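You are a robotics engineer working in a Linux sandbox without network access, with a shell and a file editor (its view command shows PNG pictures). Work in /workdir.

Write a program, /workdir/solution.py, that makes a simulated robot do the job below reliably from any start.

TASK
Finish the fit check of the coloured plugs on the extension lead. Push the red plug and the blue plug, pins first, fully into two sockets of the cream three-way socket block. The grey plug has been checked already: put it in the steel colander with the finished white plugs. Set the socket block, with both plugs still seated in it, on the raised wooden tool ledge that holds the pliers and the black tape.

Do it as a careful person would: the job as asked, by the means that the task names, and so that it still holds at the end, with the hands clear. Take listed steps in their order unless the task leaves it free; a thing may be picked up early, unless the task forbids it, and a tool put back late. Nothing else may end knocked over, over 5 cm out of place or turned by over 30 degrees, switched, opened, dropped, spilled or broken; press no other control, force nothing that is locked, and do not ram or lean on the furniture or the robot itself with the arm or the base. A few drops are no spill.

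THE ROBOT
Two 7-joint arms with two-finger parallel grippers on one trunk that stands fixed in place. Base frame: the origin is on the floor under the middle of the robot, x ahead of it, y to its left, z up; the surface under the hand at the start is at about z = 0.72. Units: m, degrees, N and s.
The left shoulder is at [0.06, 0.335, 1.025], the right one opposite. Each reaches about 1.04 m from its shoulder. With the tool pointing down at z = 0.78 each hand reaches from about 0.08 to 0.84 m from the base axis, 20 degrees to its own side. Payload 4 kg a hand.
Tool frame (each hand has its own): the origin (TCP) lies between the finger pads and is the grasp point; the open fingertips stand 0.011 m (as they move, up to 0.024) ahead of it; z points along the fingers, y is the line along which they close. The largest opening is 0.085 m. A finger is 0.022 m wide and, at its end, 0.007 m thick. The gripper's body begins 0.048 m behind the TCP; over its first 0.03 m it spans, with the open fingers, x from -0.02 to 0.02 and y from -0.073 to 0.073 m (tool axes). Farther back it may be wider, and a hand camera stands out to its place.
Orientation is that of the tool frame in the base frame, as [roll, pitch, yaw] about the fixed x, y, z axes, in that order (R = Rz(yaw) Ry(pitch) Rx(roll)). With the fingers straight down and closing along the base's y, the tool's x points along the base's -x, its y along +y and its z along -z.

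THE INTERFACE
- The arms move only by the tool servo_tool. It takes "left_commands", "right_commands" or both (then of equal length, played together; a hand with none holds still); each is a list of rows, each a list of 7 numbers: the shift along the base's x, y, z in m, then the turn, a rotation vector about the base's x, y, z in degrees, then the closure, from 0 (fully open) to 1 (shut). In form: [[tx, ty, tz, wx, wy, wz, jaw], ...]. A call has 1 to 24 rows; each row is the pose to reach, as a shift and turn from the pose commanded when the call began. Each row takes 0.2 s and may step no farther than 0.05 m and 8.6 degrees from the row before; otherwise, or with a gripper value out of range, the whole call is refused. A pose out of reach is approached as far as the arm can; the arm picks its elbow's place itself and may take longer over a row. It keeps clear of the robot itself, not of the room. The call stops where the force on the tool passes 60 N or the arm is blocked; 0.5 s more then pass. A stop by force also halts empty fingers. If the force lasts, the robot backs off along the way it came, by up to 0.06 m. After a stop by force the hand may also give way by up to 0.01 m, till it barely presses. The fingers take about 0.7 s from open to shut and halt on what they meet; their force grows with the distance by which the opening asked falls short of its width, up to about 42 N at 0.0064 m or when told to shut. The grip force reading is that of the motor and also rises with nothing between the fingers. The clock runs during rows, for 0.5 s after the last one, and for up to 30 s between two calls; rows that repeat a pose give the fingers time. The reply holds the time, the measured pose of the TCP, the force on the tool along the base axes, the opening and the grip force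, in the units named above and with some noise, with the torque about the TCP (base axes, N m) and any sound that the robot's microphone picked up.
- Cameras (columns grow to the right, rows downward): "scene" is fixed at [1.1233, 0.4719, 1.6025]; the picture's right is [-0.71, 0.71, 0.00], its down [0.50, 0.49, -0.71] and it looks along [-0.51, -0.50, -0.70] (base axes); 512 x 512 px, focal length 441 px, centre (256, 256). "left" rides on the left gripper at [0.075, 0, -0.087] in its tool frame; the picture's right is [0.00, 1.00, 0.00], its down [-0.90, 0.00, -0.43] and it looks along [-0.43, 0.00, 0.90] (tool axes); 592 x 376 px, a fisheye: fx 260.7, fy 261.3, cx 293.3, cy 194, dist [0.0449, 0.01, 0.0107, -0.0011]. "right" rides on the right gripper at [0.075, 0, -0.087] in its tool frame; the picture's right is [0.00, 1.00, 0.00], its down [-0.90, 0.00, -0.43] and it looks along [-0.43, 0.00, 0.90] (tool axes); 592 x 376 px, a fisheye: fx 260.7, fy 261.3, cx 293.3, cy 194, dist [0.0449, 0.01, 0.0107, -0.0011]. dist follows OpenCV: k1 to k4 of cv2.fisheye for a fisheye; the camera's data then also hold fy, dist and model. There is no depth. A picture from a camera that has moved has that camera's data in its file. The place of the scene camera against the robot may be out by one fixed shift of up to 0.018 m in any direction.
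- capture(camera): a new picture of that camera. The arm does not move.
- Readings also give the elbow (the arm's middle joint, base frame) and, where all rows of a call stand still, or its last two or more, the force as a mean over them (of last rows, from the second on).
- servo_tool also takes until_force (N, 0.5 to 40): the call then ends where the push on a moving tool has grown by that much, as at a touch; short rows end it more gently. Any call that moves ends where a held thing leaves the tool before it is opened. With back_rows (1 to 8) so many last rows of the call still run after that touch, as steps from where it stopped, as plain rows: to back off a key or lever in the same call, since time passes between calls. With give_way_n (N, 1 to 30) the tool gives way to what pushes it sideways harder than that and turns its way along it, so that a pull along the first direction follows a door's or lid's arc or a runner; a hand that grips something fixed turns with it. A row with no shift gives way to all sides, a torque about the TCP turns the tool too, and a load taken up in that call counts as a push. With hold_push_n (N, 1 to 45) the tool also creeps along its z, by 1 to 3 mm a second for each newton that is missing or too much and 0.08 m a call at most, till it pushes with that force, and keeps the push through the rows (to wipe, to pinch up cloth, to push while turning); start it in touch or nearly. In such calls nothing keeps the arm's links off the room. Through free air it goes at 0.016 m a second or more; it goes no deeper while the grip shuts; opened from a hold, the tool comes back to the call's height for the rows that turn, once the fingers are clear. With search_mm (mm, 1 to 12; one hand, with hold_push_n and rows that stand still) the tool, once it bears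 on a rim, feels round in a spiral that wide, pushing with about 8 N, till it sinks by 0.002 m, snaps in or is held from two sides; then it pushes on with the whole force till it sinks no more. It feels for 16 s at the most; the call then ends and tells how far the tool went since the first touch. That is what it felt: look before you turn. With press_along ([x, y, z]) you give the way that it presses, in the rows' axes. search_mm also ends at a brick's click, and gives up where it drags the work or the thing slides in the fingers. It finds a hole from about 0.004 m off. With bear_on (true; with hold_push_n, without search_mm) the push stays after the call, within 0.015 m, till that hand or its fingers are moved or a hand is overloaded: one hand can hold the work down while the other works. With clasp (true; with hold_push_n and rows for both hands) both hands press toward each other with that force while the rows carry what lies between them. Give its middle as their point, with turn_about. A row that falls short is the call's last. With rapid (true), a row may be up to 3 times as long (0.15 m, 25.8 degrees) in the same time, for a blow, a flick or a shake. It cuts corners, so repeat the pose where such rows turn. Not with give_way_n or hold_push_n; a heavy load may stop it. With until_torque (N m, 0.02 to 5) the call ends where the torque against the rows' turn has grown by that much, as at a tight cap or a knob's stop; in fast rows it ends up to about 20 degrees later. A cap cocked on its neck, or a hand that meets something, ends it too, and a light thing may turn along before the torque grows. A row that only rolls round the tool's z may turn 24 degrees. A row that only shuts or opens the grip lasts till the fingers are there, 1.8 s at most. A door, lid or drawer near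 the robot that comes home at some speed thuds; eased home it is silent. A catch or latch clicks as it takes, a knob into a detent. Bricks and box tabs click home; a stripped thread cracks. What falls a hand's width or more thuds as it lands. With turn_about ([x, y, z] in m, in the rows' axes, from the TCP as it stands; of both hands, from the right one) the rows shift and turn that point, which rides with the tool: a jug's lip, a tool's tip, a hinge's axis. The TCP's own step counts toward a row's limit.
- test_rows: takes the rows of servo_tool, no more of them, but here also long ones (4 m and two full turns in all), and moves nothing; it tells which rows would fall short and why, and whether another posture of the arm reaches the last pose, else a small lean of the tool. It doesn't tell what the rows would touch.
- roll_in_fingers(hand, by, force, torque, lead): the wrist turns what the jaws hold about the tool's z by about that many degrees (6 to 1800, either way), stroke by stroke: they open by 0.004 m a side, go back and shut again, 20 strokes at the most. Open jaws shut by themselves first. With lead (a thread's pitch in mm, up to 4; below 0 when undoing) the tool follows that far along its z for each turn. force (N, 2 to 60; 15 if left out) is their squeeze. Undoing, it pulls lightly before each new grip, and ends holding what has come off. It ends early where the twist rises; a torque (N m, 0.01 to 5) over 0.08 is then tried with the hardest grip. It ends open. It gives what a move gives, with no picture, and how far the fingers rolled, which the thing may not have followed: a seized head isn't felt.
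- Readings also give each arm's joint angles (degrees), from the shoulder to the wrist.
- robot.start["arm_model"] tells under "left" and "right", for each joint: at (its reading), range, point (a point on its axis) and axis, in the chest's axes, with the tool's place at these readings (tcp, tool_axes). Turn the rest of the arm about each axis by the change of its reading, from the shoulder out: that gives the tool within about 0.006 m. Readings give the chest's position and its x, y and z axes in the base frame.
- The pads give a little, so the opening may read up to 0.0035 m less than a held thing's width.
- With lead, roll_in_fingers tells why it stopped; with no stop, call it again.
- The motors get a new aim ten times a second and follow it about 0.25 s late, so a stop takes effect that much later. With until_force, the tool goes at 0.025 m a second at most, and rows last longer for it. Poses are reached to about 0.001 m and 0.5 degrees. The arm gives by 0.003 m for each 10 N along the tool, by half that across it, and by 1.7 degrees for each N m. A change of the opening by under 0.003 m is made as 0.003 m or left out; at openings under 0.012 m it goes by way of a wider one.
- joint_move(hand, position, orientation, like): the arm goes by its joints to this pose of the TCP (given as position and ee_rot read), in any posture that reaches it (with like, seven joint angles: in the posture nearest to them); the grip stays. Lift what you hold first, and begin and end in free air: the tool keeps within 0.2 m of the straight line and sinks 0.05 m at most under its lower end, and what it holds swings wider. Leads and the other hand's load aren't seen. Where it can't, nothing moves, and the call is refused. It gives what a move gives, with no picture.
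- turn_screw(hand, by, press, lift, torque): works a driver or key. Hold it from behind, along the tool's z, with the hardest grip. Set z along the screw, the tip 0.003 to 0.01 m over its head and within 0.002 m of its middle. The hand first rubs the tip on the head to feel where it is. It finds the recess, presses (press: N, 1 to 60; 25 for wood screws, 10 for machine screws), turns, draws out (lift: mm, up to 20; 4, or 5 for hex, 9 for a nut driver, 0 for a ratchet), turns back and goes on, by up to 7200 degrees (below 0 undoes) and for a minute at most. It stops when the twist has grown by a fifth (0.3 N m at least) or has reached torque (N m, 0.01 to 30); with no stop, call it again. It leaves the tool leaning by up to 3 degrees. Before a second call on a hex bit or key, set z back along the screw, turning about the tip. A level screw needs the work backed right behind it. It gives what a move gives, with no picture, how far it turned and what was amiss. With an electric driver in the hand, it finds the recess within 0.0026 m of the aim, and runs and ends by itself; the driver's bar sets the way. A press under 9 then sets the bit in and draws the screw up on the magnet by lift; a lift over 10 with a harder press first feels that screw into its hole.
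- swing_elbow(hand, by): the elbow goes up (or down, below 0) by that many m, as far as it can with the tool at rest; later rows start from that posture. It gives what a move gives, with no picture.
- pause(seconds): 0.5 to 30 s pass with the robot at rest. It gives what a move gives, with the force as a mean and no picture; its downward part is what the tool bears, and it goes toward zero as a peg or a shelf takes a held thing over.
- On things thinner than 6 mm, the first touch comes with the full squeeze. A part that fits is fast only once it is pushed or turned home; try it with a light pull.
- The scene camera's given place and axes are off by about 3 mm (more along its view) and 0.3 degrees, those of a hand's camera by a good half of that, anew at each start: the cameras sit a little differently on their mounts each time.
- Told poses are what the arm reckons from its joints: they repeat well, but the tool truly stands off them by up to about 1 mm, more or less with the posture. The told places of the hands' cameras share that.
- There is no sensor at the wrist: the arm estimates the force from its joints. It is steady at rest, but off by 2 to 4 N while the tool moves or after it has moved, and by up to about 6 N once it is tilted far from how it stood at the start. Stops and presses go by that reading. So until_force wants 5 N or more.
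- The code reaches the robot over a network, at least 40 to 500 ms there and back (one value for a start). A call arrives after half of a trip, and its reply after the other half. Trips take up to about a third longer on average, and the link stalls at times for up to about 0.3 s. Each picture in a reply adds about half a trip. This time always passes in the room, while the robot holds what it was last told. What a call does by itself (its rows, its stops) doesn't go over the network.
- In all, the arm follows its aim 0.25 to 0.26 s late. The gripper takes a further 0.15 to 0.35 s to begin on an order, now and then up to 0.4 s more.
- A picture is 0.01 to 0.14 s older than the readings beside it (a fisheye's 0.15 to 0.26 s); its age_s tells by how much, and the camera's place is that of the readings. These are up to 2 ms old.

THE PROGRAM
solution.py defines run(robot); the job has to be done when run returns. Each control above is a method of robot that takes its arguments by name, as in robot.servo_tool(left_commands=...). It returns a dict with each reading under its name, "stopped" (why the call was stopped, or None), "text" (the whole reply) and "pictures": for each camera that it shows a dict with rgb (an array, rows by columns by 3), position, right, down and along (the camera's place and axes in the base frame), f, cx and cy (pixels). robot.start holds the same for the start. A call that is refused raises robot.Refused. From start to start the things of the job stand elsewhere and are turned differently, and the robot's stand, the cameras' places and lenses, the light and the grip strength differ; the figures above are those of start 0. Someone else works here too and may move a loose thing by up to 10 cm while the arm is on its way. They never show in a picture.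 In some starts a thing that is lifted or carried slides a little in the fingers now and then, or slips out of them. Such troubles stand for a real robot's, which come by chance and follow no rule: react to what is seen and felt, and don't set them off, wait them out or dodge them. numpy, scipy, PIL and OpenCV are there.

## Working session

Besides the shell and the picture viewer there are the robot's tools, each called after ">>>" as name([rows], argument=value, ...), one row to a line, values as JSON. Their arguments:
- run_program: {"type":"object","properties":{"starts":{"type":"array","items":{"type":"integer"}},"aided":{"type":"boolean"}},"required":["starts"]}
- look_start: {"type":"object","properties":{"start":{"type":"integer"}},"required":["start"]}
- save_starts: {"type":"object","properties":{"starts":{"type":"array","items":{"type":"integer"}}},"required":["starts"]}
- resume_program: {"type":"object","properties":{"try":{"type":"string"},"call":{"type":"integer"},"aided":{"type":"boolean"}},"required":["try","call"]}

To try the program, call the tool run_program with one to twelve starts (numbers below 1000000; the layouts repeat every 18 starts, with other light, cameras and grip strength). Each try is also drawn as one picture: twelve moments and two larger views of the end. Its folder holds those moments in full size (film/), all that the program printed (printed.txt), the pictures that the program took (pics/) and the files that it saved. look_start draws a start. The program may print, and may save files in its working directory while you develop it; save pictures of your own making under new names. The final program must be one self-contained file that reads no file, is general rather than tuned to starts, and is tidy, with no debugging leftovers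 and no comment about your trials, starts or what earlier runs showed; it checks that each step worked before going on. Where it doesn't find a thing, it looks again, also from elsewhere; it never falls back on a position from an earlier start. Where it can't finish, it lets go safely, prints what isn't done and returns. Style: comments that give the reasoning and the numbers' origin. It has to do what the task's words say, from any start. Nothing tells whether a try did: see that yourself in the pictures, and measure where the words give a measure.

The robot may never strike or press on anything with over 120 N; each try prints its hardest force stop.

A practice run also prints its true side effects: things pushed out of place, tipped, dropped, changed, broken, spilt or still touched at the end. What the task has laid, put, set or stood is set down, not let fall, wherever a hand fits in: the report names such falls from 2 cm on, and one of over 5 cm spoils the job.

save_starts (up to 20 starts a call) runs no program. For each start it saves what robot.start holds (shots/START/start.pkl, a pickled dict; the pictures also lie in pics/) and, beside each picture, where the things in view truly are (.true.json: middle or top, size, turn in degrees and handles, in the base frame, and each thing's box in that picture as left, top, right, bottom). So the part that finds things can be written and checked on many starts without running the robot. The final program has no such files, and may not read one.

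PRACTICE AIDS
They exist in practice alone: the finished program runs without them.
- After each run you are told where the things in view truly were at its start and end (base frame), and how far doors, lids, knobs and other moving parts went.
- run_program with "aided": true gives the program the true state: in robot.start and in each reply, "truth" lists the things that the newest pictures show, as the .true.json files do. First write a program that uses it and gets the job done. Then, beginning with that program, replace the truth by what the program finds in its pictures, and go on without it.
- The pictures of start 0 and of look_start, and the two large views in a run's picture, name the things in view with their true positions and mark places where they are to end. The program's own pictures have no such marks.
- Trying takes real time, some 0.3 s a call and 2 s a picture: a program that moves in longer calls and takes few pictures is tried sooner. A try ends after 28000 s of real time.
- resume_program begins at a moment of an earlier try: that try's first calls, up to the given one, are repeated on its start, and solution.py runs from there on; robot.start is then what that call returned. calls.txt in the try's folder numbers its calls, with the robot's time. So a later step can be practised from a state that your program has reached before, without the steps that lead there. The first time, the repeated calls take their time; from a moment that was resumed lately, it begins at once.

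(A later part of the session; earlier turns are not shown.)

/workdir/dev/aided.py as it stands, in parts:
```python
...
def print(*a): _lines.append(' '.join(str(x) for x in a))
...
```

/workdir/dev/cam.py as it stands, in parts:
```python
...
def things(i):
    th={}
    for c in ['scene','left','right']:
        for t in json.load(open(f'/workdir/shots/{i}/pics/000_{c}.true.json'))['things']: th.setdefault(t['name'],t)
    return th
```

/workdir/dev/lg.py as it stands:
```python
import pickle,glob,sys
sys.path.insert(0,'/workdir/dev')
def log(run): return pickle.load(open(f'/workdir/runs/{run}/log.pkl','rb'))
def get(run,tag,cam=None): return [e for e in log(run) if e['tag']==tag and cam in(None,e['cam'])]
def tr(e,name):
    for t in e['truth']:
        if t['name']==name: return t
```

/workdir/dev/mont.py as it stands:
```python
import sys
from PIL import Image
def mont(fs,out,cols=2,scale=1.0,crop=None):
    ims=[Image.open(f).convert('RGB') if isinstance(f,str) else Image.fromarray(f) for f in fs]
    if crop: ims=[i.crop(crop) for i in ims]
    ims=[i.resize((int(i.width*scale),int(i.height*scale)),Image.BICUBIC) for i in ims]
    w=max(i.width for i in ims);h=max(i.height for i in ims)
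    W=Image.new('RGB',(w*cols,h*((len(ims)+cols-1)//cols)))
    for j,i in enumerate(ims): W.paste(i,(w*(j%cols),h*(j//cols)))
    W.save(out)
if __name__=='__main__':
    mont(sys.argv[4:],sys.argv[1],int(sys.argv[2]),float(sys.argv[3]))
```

View /workdir/start0/pics/000_scene.png

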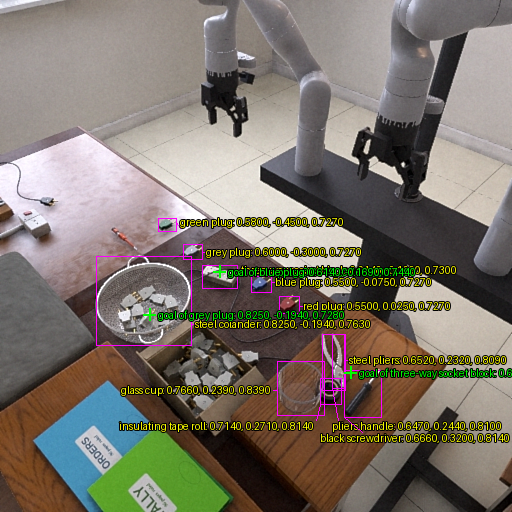

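View /workdir/pics/m_start_right.png

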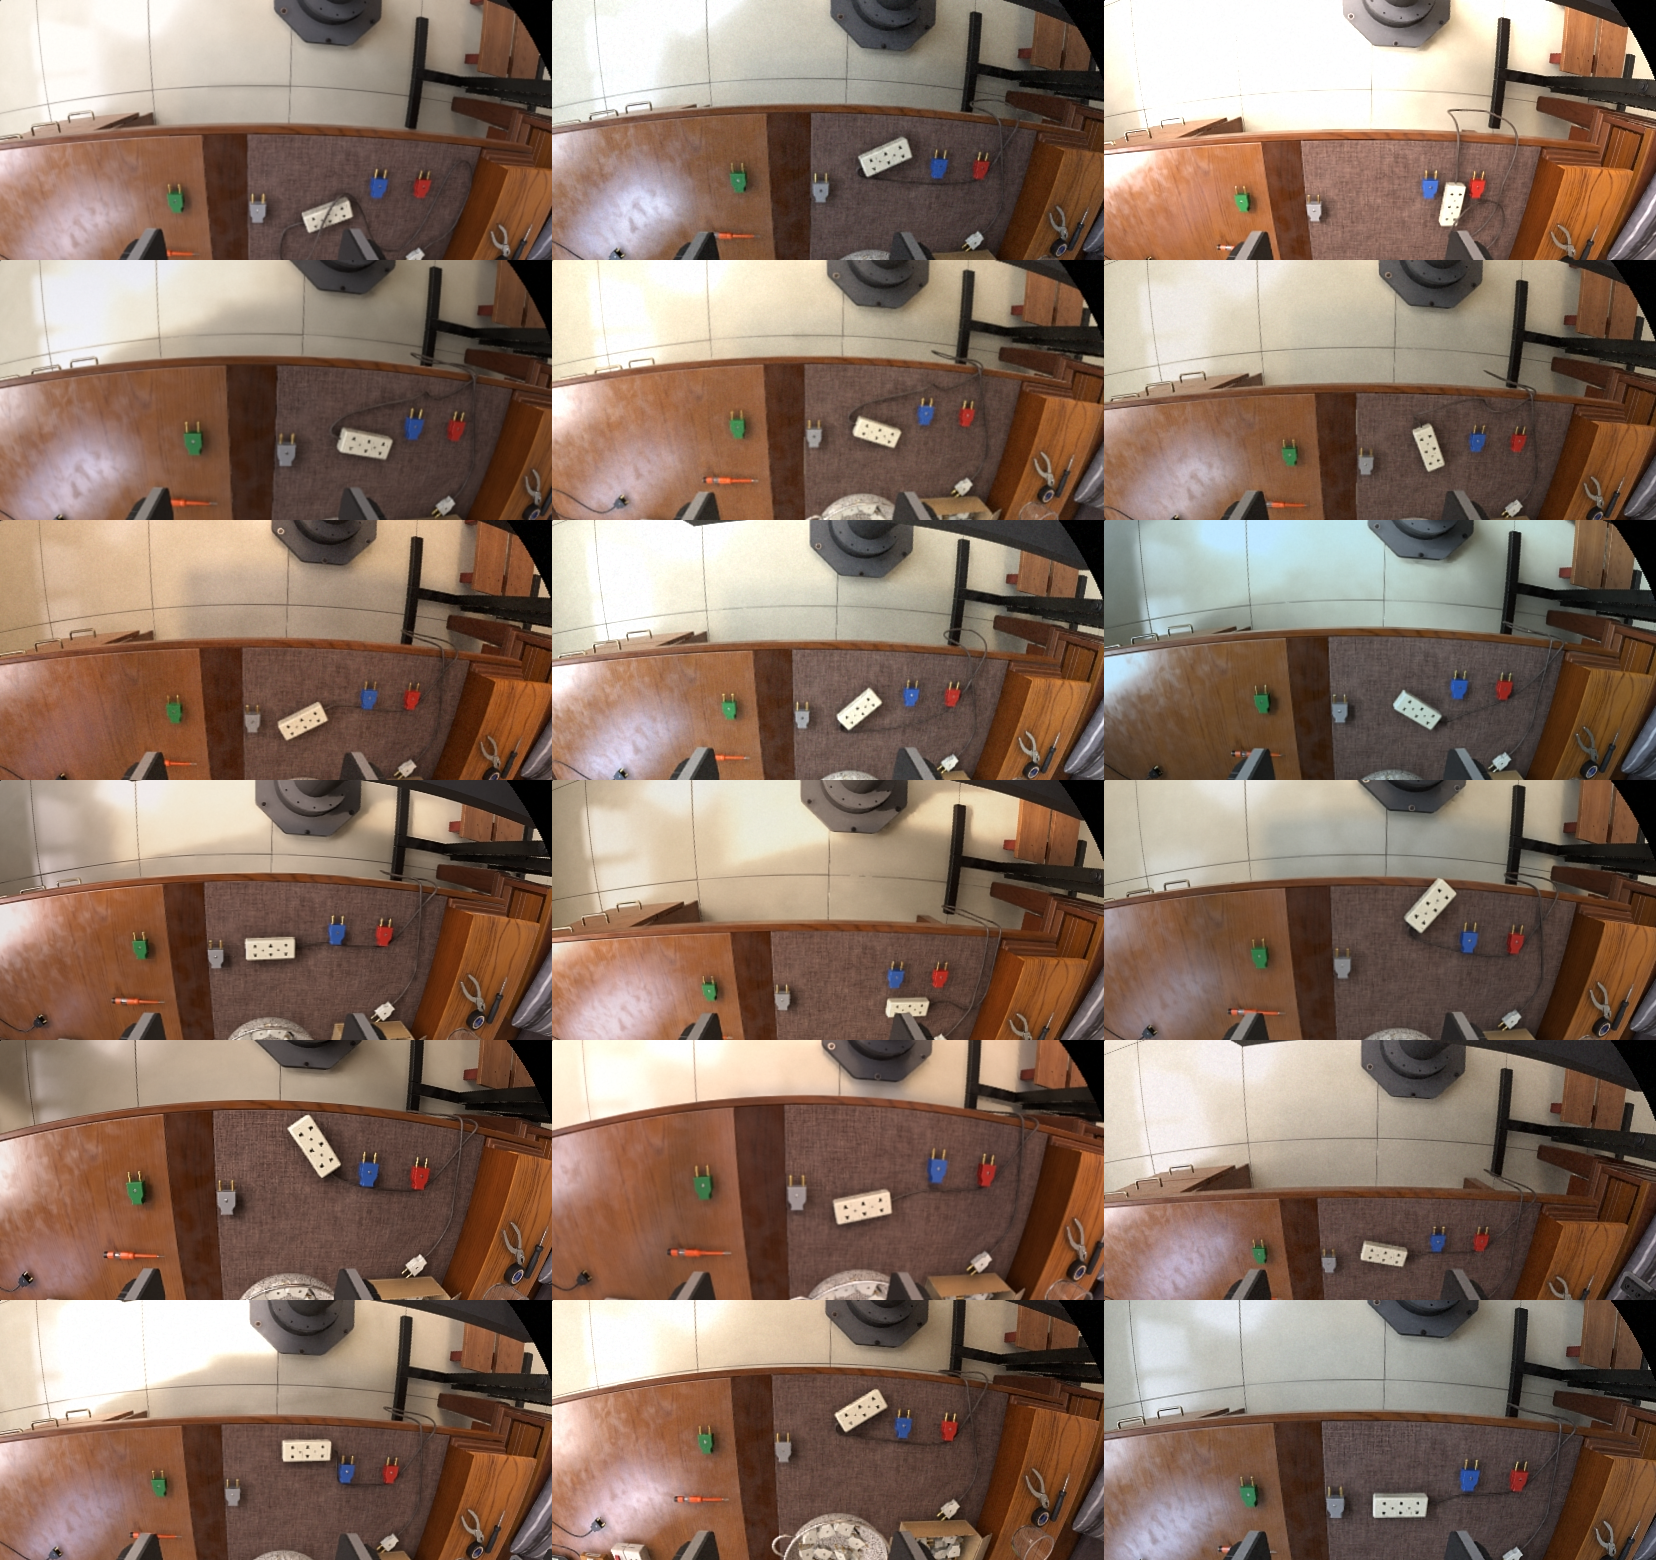

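```bash
cd /workdir && python3 -c "
import sys; sys.path.insert(0,'dev')
from cam import *
for i in range(18):
    T=things(i)
    b=T['three-way socket block']; r=T['red plug']
    print(i,'red',r['centre'][:2],'block',b['centre'],b['yaw'],'rel',np.round(np.array(b['centre'])-r['centre'],3)[:2],'ledge',T.get('tool ledge',{}).get('top'))
T=things(0)
for k,v in T.items(): print(k,v)
"
```

```text
0 red [0.55, 0.025] block [0.614, -0.169, 0.73] 22.0 rel [ 0.064 -0.194] ledge [0.65, 0.275, 0.805]
1 red [0.5, 0.025] block [0.489, -0.186, 0.73] 26.0 rel [-0.011 -0.211] ledge [0.6, 0.275, 0.805]
2 red [0.55, 0.075] block [0.594, 0.026, 0.73] -92.0 rel [ 0.044 -0.049] ledge [0.65, 0.325, 0.805]
3 red [0.55, 0.025] block [0.588, -0.166, 0.73] -9.0 rel [ 0.038 -0.191] ledge [0.65, 0.275, 0.805]
4 red [0.5, 0.025] block [0.546, -0.175, 0.73] -17.0 rel [ 0.046 -0.2  ] ledge [0.6, 0.275, 0.805]
5 red [0.55, 0.025] block [0.571, -0.177, 0.73] -65.0 rel [ 0.021 -0.202] ledge [0.65, 0.275, 0.805]
6 red [0.55, 0.025] block [0.605, -0.204, 0.73] -150.0 rel [ 0.055 -0.229] ledge [0.65, 0.275, 0.805]
7 red [0.5, 0.075] block [0.536, -0.134, 0.73] 44.0 rel [ 0.036 -0.209] ledge [0.6, 0.325, 0.805]
8 red [0.55, 0.025] block [0.603, -0.152, 0.73] 149.0 rel [ 0.053 -0.177] ledge [0.65, 0.275, 0.805]
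9 red [0.45, 0.025] block [0.488, -0.199, 0.73] -177.0 rel [ 0.038 -0.224] ledge [0.55, 0.275, 0.805]
10 red [0.55, 0.075] block [0.626, 0.013, 0.73] -180.0 rel [ 0.076 -0.062] ledge [0.65, 0.325, 0.805]
11 red [0.55, 0.075] block [0.496, -0.104, 0.73] 51.0 rel [-0.054 -0.179] ledge [0.65, 0.325, 0.805]
12 red [0.5, 0.075] block [0.469, -0.117, 0.73] 127.0 rel [-0.031 -0.192] ledge [0.6, 0.325, 0.805]
13 red [0.45, 0.025] block [0.522, -0.196, 0.73] -167.0 rel [ 0.072 -0.221] ledge [0.55, 0.275, 0.805]
14 red [0.55, 0.025] block [0.583, -0.186, 0.73] 169.0 rel [ 0.033 -0.211] ledge [0.65, 0.275, 0.805]
15 red [0.5, 0.075] block [0.463, -0.11, 0.73] -178.0 rel [-0.037 -0.185] ledge [0.6, 0.325, 0.805]
16 red [0.45, -0.025] block [0.429, -0.209, 0.73] 34.0 rel [-0.021 -0.184] ledge [0.55, 0.225, 0.805]
17 red [0.55, 0.025] block [0.605, -0.192, 0.73] -180.0 rel [ 0.055 -0.217] ledge [0.65, 0.275, 0.805]
red plug {'name': 'red plug', 'centre': [0.55, 0.025, 0.727], 'size': [0.029, 0.015, 0.054], 'yaw': -90.0, 'tilt': 90, 'foot_top_z': [0.72, 0.735], 'box': [279, 296, 299, 313]}
three-way socket block {'name': 'three-way socket block', 'centre': [0.614, -0.169, 0.73], 'size': [0.037, 0.09, 0.021], 'yaw': 22.0, 'tilt': 0, 'foot_top_z': [0.72, 0.741], 'box': [202, 265, 237, 288]}
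blue plug {'name': 'blue plug', 'centre': [0.55, -0.075, 0.727], 'size': [0.029, 0.015, 0.054], 'yaw': -90.0, 'tilt': 90, 'foot_top_z': [0.72, 0.735], 'box': [251, 276, 271, 292]}
grey plug {'name': 'grey plug', 'centre': [0.6, -0.3, 0.727], 'size': [0.029, 0.015, 0.054], 'yaw': -90.0, 'tilt': 90, 'foot_top_z': [0.72, 0.735], 'box': [183, 244, 202, 259]}
steel colander {'name': 'steel colander', 'centre': [0.825, -0.194, 0.763], 'size': [0.285, 0.214, 0.086], 'yaw': -117.0, 'tilt': 0, 'foot_top_z': [0.72, 0.806], 'box': [96, 256, 191, 345]}
tool ledge {'name': 'tool ledge', 'top': [0.65, 0.275, 0.805], 'size': [0.19, 0.28], 'yaw': -90.0}
pliers handle {'name': 'pliers handle', 'centre': [0.647, 0.244, 0.81], 'moves': 'turns', 'axis': [0.0, 0.0, -1.0], 'pivot': [0.669, 0.265, 0.809], 'now': 0.0, 'shut_open': [0.0, 36.0], 'box': [332, 334, 344, 388]}
steel pliers {'name': 'steel pliers', 'centre': [0.652, 0.232, 0.809], 'size': [0.109, 0.073, 0.008], 'yaw': -90.0, 'tilt': 0, 'foot_top_z': [0.805, 0.813], 'box': [322, 334, 345, 390]}
green plug {'name': 'green plug', 'centre': [0.58, -0.45, 0.727], 'size': [0.029, 0.015, 0.054], 'yaw': -90.0, 'tilt': 90, 'foot_top_z': [0.72, 0.735], 'box': [158, 218, 176, 231]}
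insulating tape roll {'name': 'insulating tape roll', 'centre': [0.714, 0.271, 0.814], 'size': [0.047, 0.045, 0.018], 'yaw': -70.0, 'tilt': 0, 'foot_top_z': [0.805, 0.823], 'box': [320, 378, 341, 404]}
black screwdriver {'name': 'black screwdriver', 'centre': [0.666, 0.32, 0.814], 'size': [0.018, 0.018, 0.121], 'yaw': 95.0, 'tilt': 91, 'foot_top_z': [0.803, 0.824], 'box': [344, 370, 381, 417]}
glass cup {'name': 'glass cup', 'centre': [0.766, 0.239, 0.839], 'size': [0.085, 0.083, 0.068], 'yaw': -90.0, 'tilt': 0, 'foot_top_z': [0.805, 0.873], 'box': [277, 361, 324, 415]}
```

```bash
cd /workdir && python3 -c "
import sys,glob; sys.path.insert(0,'dev')
from lg import *
from mont import mont
ims=[]
for r in ['007_start1','008_start24','008_start26','008_start29','008_start33','008_start18']:
    for tag in ['over','near']:
        for e in get(r,tag)[:2]: ims.append(e['pic']['rgb'])
mont(ims,'pics/m_near.png',4,2.0,crop=(190,90,400,270))
"
```

```text
(no output)
```

View /workdir/pics/m_near.png

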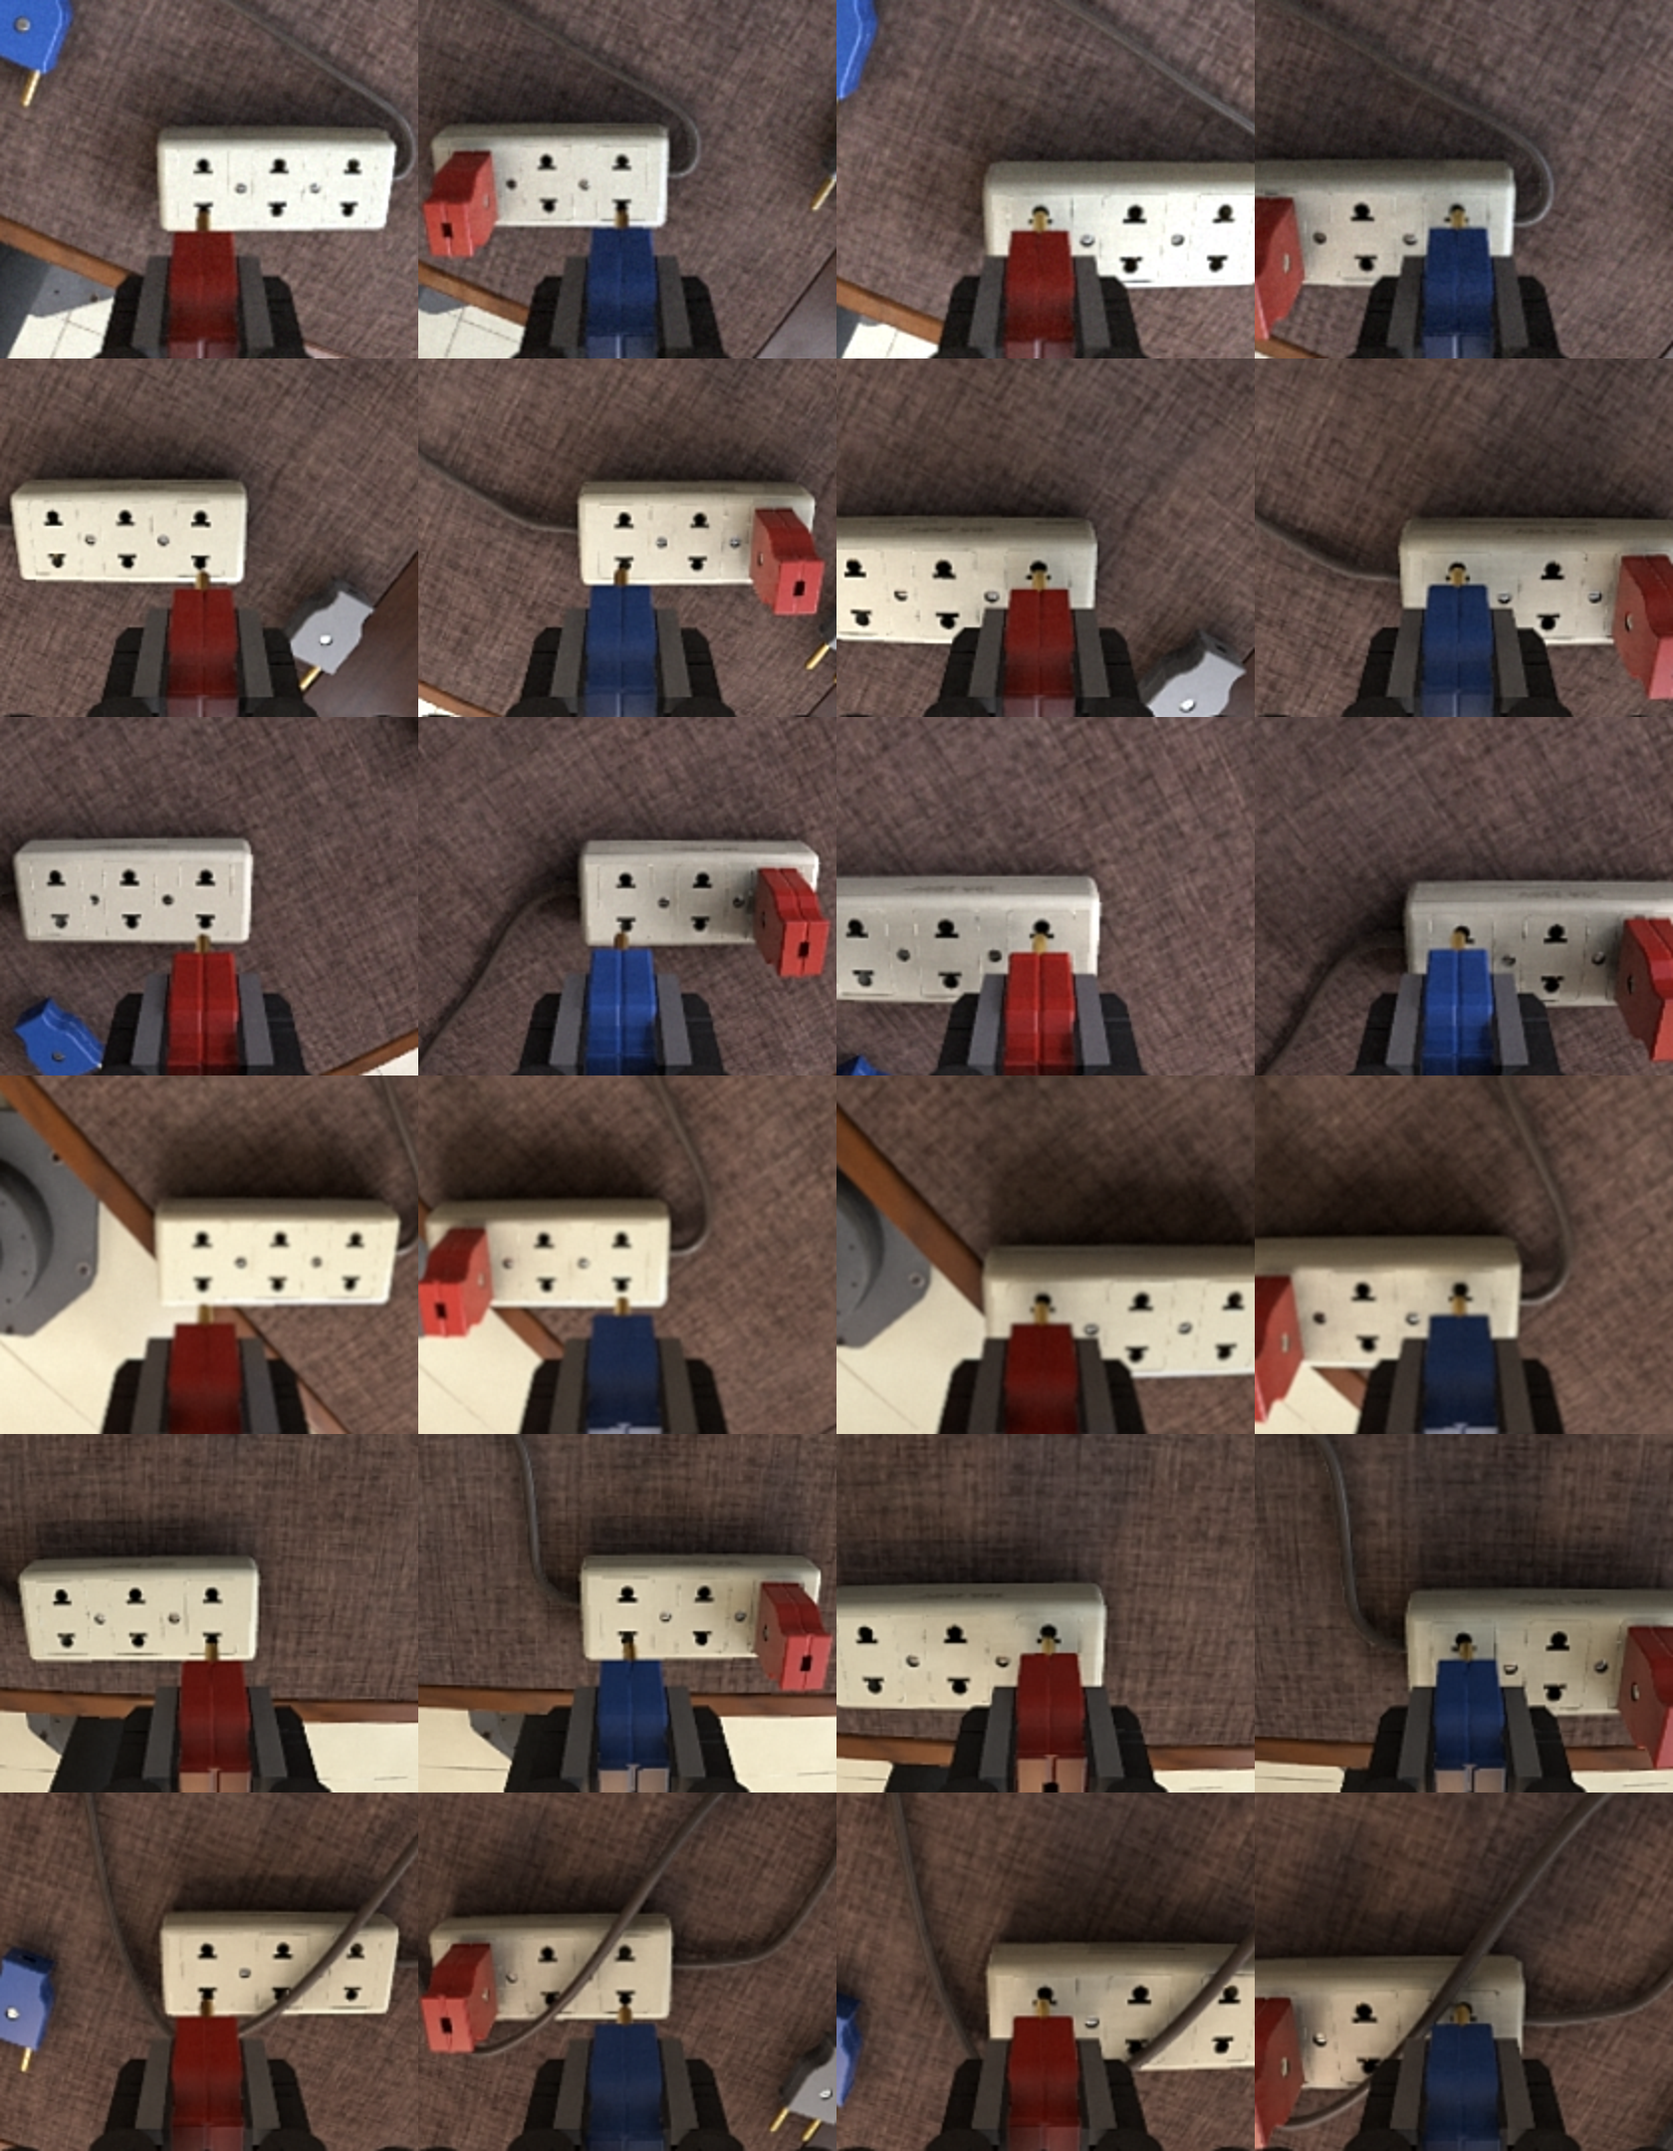

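```bash
cd /workdir && python3 -c "
import sys,glob; sys.path.insert(0,'dev')
from lg import *
from mont import mont
ims=[]
for r in ['007_start1','008_start26','008_start33']:
  for k in (0,1):
    for tag,cam in [('lifted','left'),('ho','left'),('pre','right'),('held','right'),('held','left')]:
        e=get(r,tag,cam)[k]; ims.append(e['pic']['rgb'])
mont(ims,'pics/m_ho.png',5,1.5,crop=(190,110,400,300))
"; cat runs/008_start33/log.txt | head -60
```

```text
  home left 10.5 [0.4498 0.1501 1.0004] e [0.3 0.2 0.3] f [0.7 0.4 0.7] w 0.0853 q [3, 22, -31, 91, 12, 70, 144]
  home right 10.5 [ 0.4997 -0.2004  1.    ] e [0. 0. 0.] f [-1.4  0.6 -0.6] w 0.0853 q [13, 23, -5, 87, 2, 71, -18]
red
  snap hover red plug [0.5, 0.075, 0.727] -90.0 90 in tool [ 1.1  0.5 66.9] 
  snap at red plug [0.5, 0.075, 0.727] -90.0 90 in tool [ 0.1  0.6 21.8] 
  closed left 18.0 [0.5001 0.0746 0.7489] e [ 0.1 -0.4 -0.1] f [0.3 0.8 0.3] w 0.0284 q [17, 51, -21, 93, 25, 41, 130]
  snap lifted red plug [0.5, 0.075, 0.778] -90.0 90 in tool [ 0.2 -0.1 21.5] 
  ho left 22.3 [ 0.5132 -0.0622  0.851 ] e [ 0.8  0.2 -0.1] f [ 0.5  0.2 -0.5] w 0.0284 q [54, 42, 22, 125, 24, -41, 155]
  snap ho red plug [0.525, -0.074, 0.837] -135.0 38 in tool [ 0.8  0.  21.8] 
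  snap pre red plug [0.525, -0.074, 0.838] -135.0 38 in tool [ 0.1  0.  77.6] 
  took right 28.9 [ 0.5323 -0.0816  0.8521] e [0.3 0.4 0.4] f [0.  0.1 0.4] w 0.0151 q [0, 59, -24, 65, -13, 79, 33]
  snap held red plug [0.525, -0.073, 0.838] -135.0 38 in tool [ 0.8 -0.4 17.8] 
  snap over red plug [0.465, -0.137, 0.81] -178.0 0 in tool [ 0.6 -0.4 21.6] 
  snap near red plug [0.464, -0.138, 0.772] -178.0 0 in tool [ 0.3  0.6 22. ] 
  depth 16.6
  push right 46.9 [ 0.4645 -0.1373  0.7725] e [ 0.6  0.4 13.5] f [-5.  -3.4 29.3] w 0.0151 q [26, 41, 2, 106, -2, 34, -21]
  snap seated red plug [0.463, -0.138, 0.751] -178.0 0 in tool [-0.7 -0.3 77.3] 
blue
  snap hover blue plug [0.5, -0.025, 0.727] -90.0 90 in tool [-0.8 -0.3 66.9] 
  snap at blue plug [0.5, -0.025, 0.727] -90.0 90 in tool [-0.3  0.1 21.8] 
  closed left 61.1 [ 0.4997 -0.025   0.7488] e [-0.3  0.  -0.2] f [1.5 0.  0.9] w 0.0284 q [26, 56, -24, 80, 27, 50, 122]
  snap lifted blue plug [0.5, -0.025, 0.777] -89.0 90 in tool [-0.5 -0.1 21.5] 
  ho left 65.3 [ 0.5117 -0.0621  0.8519] e [-0.7  0.3  0.8] f [1.6 1.2 1.9] w 0.0284 q [59, 43, 29, 125, 27, -43, 149]
  snap ho blue plug [0.523, -0.073, 0.837] -135.0 39 in tool [ 2.2  0.2 21.5] 
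  snap pre blue plug [0.523, -0.073, 0.836] -135.0 39 in tool [-0.  -0.2 80.2] 
  took right 72.1 [ 0.5313 -0.0815  0.8513] e [-0.7  0.5 -0.4] f [ 0.7  1.5 -0.1] w 0.0151 q [2, 58, -19, 65, -17, 80, 36]
  snap held blue plug [0.523, -0.073, 0.836] -135.0 38 in tool [ 0.1  0.  19.2] 
  snap over blue plug [0.462, -0.082, 0.811] -178.0 0 in tool [-0.   0.2 19.1] 
  snap near blue plug [0.461, -0.082, 0.771] -178.0 0 in tool [-0.6 -0.4 19.6] 
  depth 16.7
  push right 91.1 [ 0.463  -0.0813  0.7699] e [ 0.7  0.4 13.5] f [-5.1 -3.1 27.6] w 0.0149 q [36, 43, 6, 101, -7, 37, -24]
  snap seated blue plug [0.461, -0.082, 0.751] -178.0 0 in tool [-0.7  0.3 74.8] 
grey
  snap hover grey plug [0.55, -0.25, 0.727] -90.0 90 in tool [-16.1  -0.3  67.9] 
  snap at grey plug [0.55, -0.25, 0.727] -90.0 90 in tool [-0.6  0.2 25.3] 
  closed right 104.1 [ 0.5417 -0.2498  0.7508] e [-0.3  0.2 -0.5] f [-0.1 -0.4  1.3] w 0.0284 q [16, 42, 6, 119, -4, 0, -8]
  snap lifted grey plug [0.55, -0.25, 0.778] -90.0 90 in tool [ 0.7 -0.6 24.8] 
  snap colander grey plug [0.724, -0.144, 0.937] -90.0 90 in tool [ 0.3 -0.5 25.3] 
  snap colander2 grey plug [0.763, -0.145, 0.857] -90.0 90 in tool [ 0.1  0.4 24.8] 
  down right 115.2 [ 0.7547 -0.1451  0.7711] e [0. 0. 0.] f [ 1.5 -0.9 -0.4] w 0.0284 q [22, 59, 11, 66, -5, 36, -15]
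  snap placed grey plug [0.762, -0.145, 0.744] -92.0 82 in tool [-42.9   0.3 140.8] 
block
  snap bhover three-way socket block [0.463, -0.11, 0.73] -178.0 0 in tool [ 0.2 -0.5 83.4] 
  snap bat three-way socket block [0.463, -0.11, 0.73] -178.0 0 in tool [ 0.2  0.4 18.7] 
  closed left 136.9 [ 0.4636 -0.1098  0.7492] e [0.6 0.2 0.2] f [2.6 1.3 2.1] w 0.0367 q [45, 57, -5, 72, 5, 51, 37]
  snap bheld three-way socket block [0.463, -0.11, 0.755] -178.0 2 in tool [ 0.4 -0.1 24. ] 
  snap bheld three-way socket block [0.5, 0.116, 0.771] -1.0 5 in tool [ 0.6  0.3 28.7] 
  snap bheld three-way socket block [0.504, 0.331, 0.831] -1.0 5 in tool [ 0.8  0.1 28.4] 
  over ledge left 147.6 [0.5037 0.33   0.8594] e [ 0.7  0.  -0.6] f [-0.1 -2.3 -1.8] w 0.0373 q [29, 36, 44, 104, -31, 52, -61]
  down left 149.8 [0.5034 0.3307 0.8477] e [0. 0. 0.] f [ 1.  -0.8 -0.8] w 0.0373 q [28, 37, 43, 105, -32, 50, -60]
  snap bdone three-way socket block [0.503, 0.331, 0.817] -1.0 2 in tool [  0.2  -1.3 121.7] 
```

View /workdir/pics/m_ho.png

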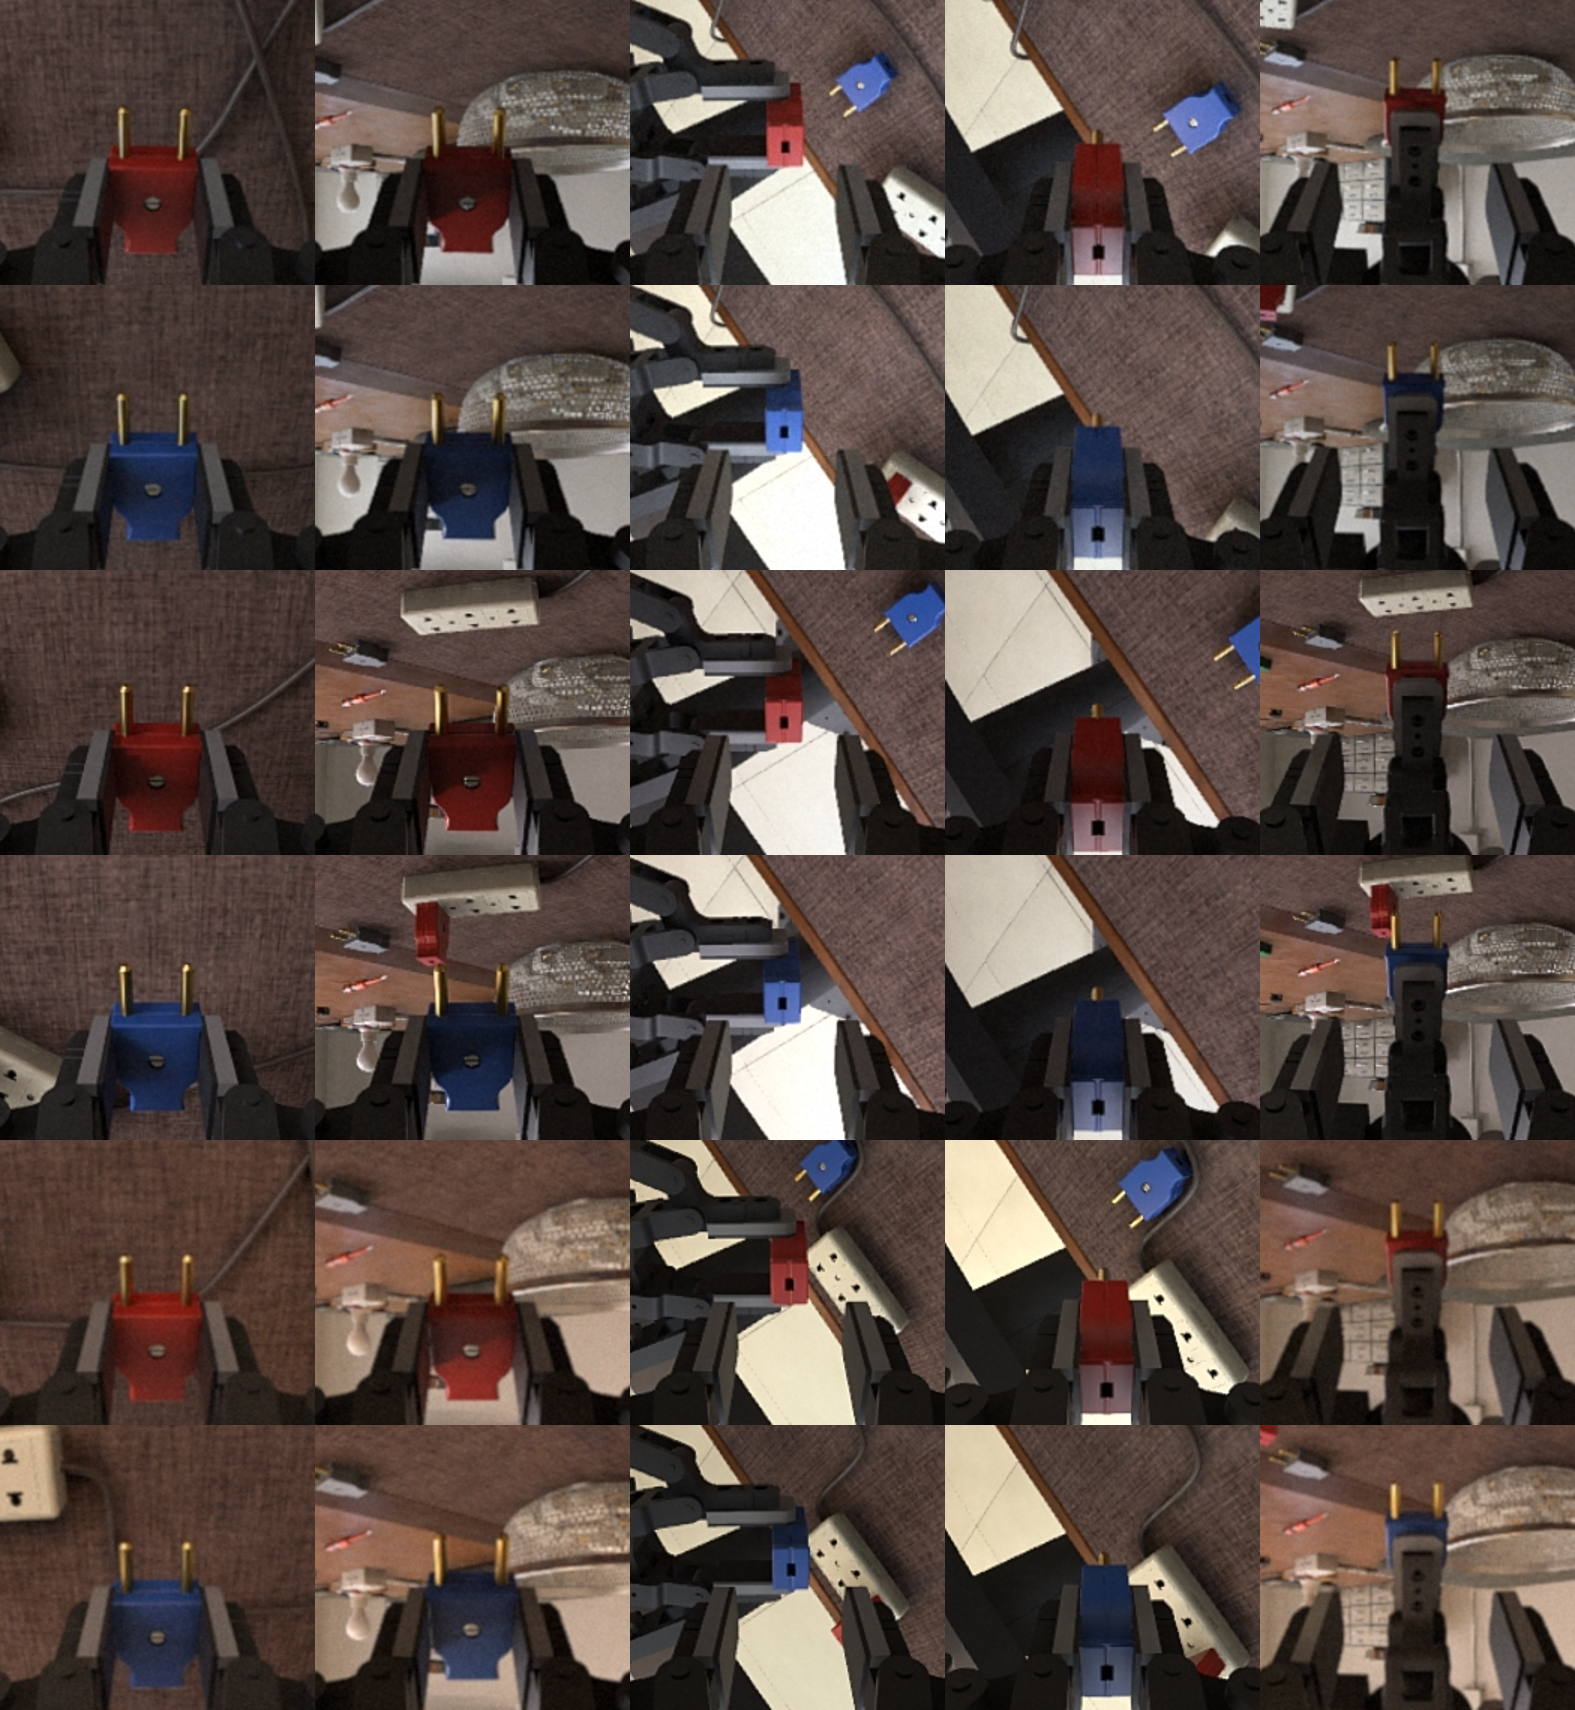

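```bash
cd /workdir && python3 -c "
import sys,glob; sys.path.insert(0,'dev')
from lg import *
from mont import mont
ims=[]
for r in ['007_start1','008_start26','008_start33','008_start18']:
    ims+= [get(r,'ledge')[1]['pic']['rgb'],get(r,'bhover')[-1]['pic']['rgb'],get(r,'bdone')[-1]['pic']['rgb']]
mont(ims,'pics/m_ledge.png',3,1.0,crop=(20,0,572,300))
"; grep -h '!' runs/00[78]*/log.txt | cut -c1-200 | sed 's/[0-9.]\+/N/g' | sort | uniq -c | sort -rn | head
```

```text
      1   ! N ['the right tool went since the first touch: [N, -N, -N]']
      1   ! N ['stopped in row N (left hand): the held thing left the tool; the commanded pose is now the measured one']
```

View /workdir/pics/m_ledge.png

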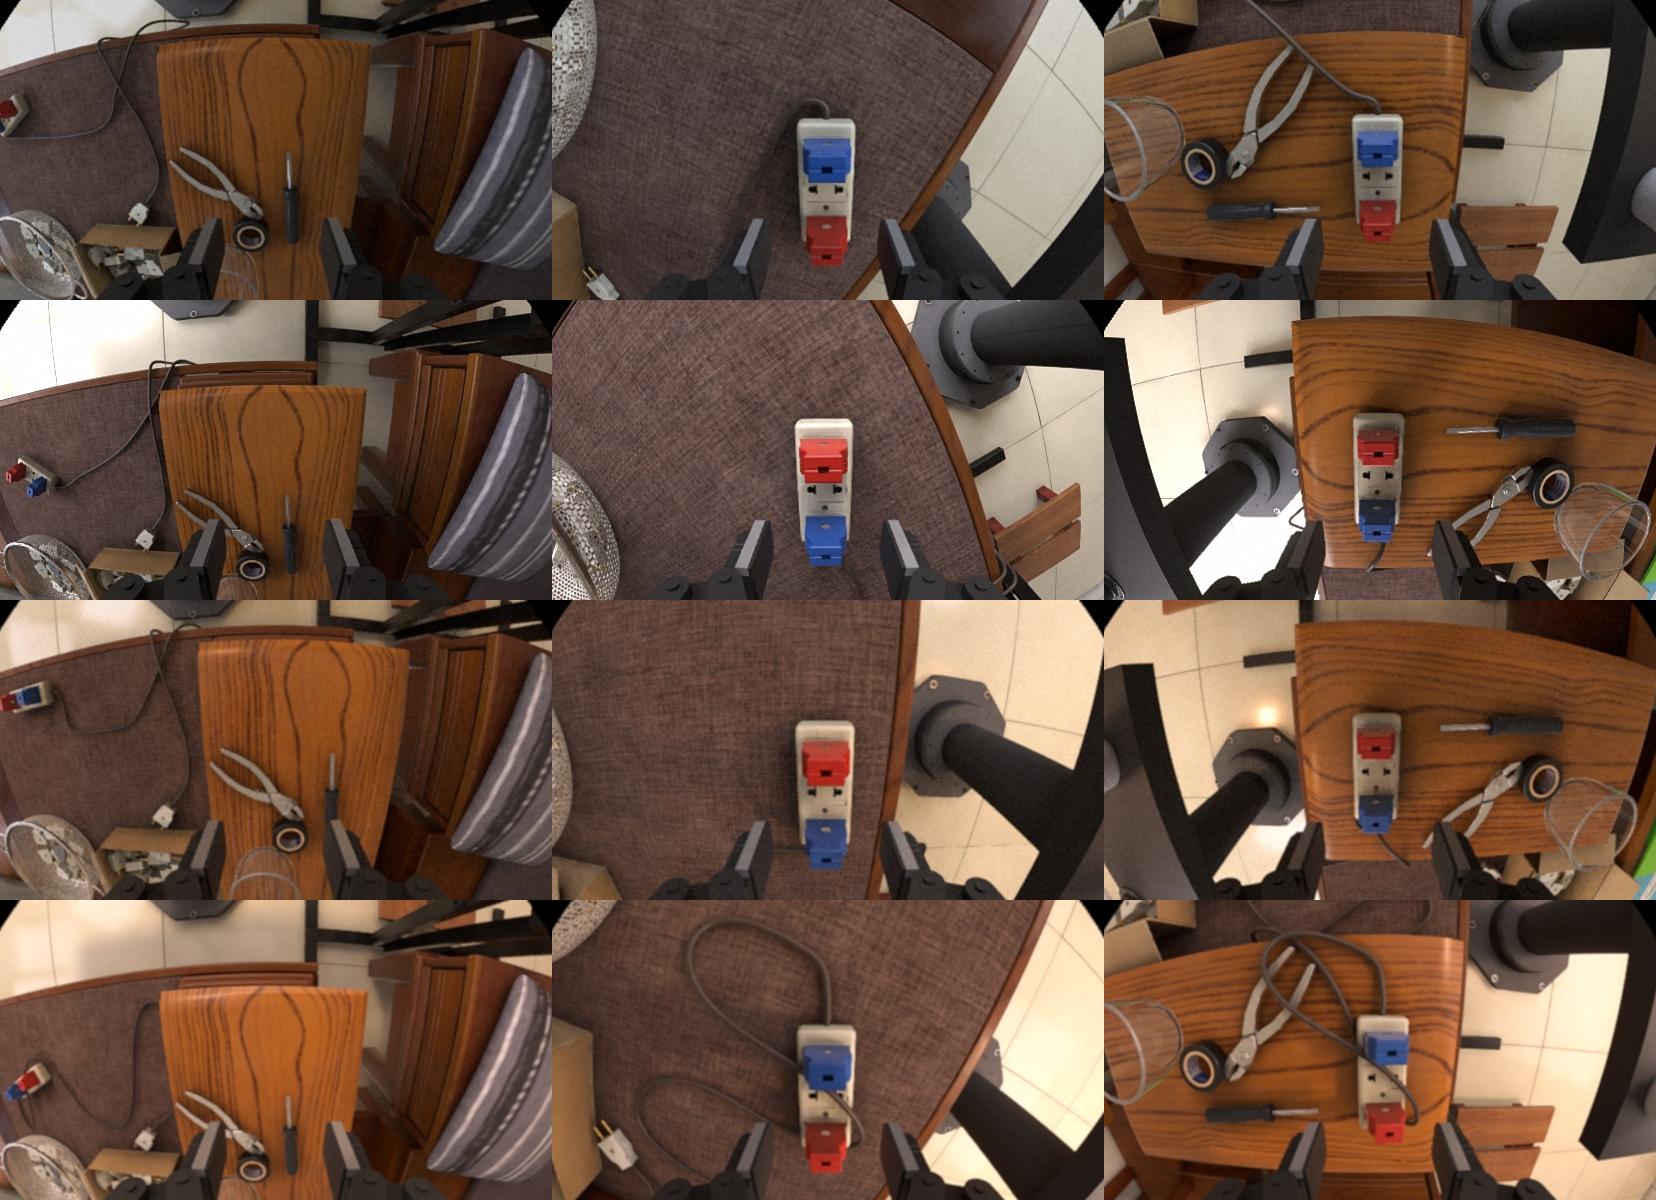

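```bash
cd /workdir && ls runs/008_start33 runs/008_start33/film && python3 -c "
import sys,glob; sys.path.insert(0,'dev')
from lg import *
from mont import mont
r='008_start33'
ims=[e['pic']['rgb'] for e in get(r,'bheld')]+[get(r,'bdone')[-1]['pic']['rgb']]
mont(ims,'pics/m_b33.png',2,2.0,crop=(130,60,470,330))
"; tail -8 runs/008_start18/log.txt
```

```text
runs/008_start33:
calls.txt
film
film.png
log.pkl
log.txt
pics
printed.txt
solution.py

runs/008_start33/film:
00_0s.png
01_16s.png
02_34s.png
03_45s.png
04_56s.png
05_68s.png
06_86s.png
07_97s.png
08_109s.png
09_123s.png
10_145s.png
11_154s.png
  snap bat three-way socket block [0.561, -0.075, 0.73] 22.0 0 in tool [-0.3 -0.  18.3] 
  closed left 167.8 [ 0.5611 -0.0752  0.7486] e [ 0.1 -0.2 -0.4] f [-1.4 -2.6  1. ] w 0.0367 q [39, 63, 0, 58, 0, 59, 29]
  snap bheld three-way socket block [0.56, -0.075, 0.761] 22.0 0 in tool [-0.7 -0.2 17.5] 
  snap bheld three-way socket block [0.549, 0.065, 0.782] 0.0 0 in tool [-0.4  0.4 18.1] 
  snap bheld three-way socket block [0.553, 0.28, 0.842] 0.0 0 in tool [-0.9 -0.5 17.7] 
  over ledge left 175.3 [0.5525 0.2791 0.8597] e [-0.5 -0.9 -0.3] f [-1.  -1.9 -1.8] w 0.0367 q [0, 37, -9, 92, 6, 52, 79]
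  down left 178.3 [0.5523 0.2796 0.8382] e [0. 0. 0.] f [ 0.1 -0.2  0.5] w 0.0367 q [0, 39, -8, 93, 7, 49, 78]
  snap bdone three-way socket block [0.55, 0.278, 0.819] 0.0 6 in tool [  1.8   2.  107.9] 
```

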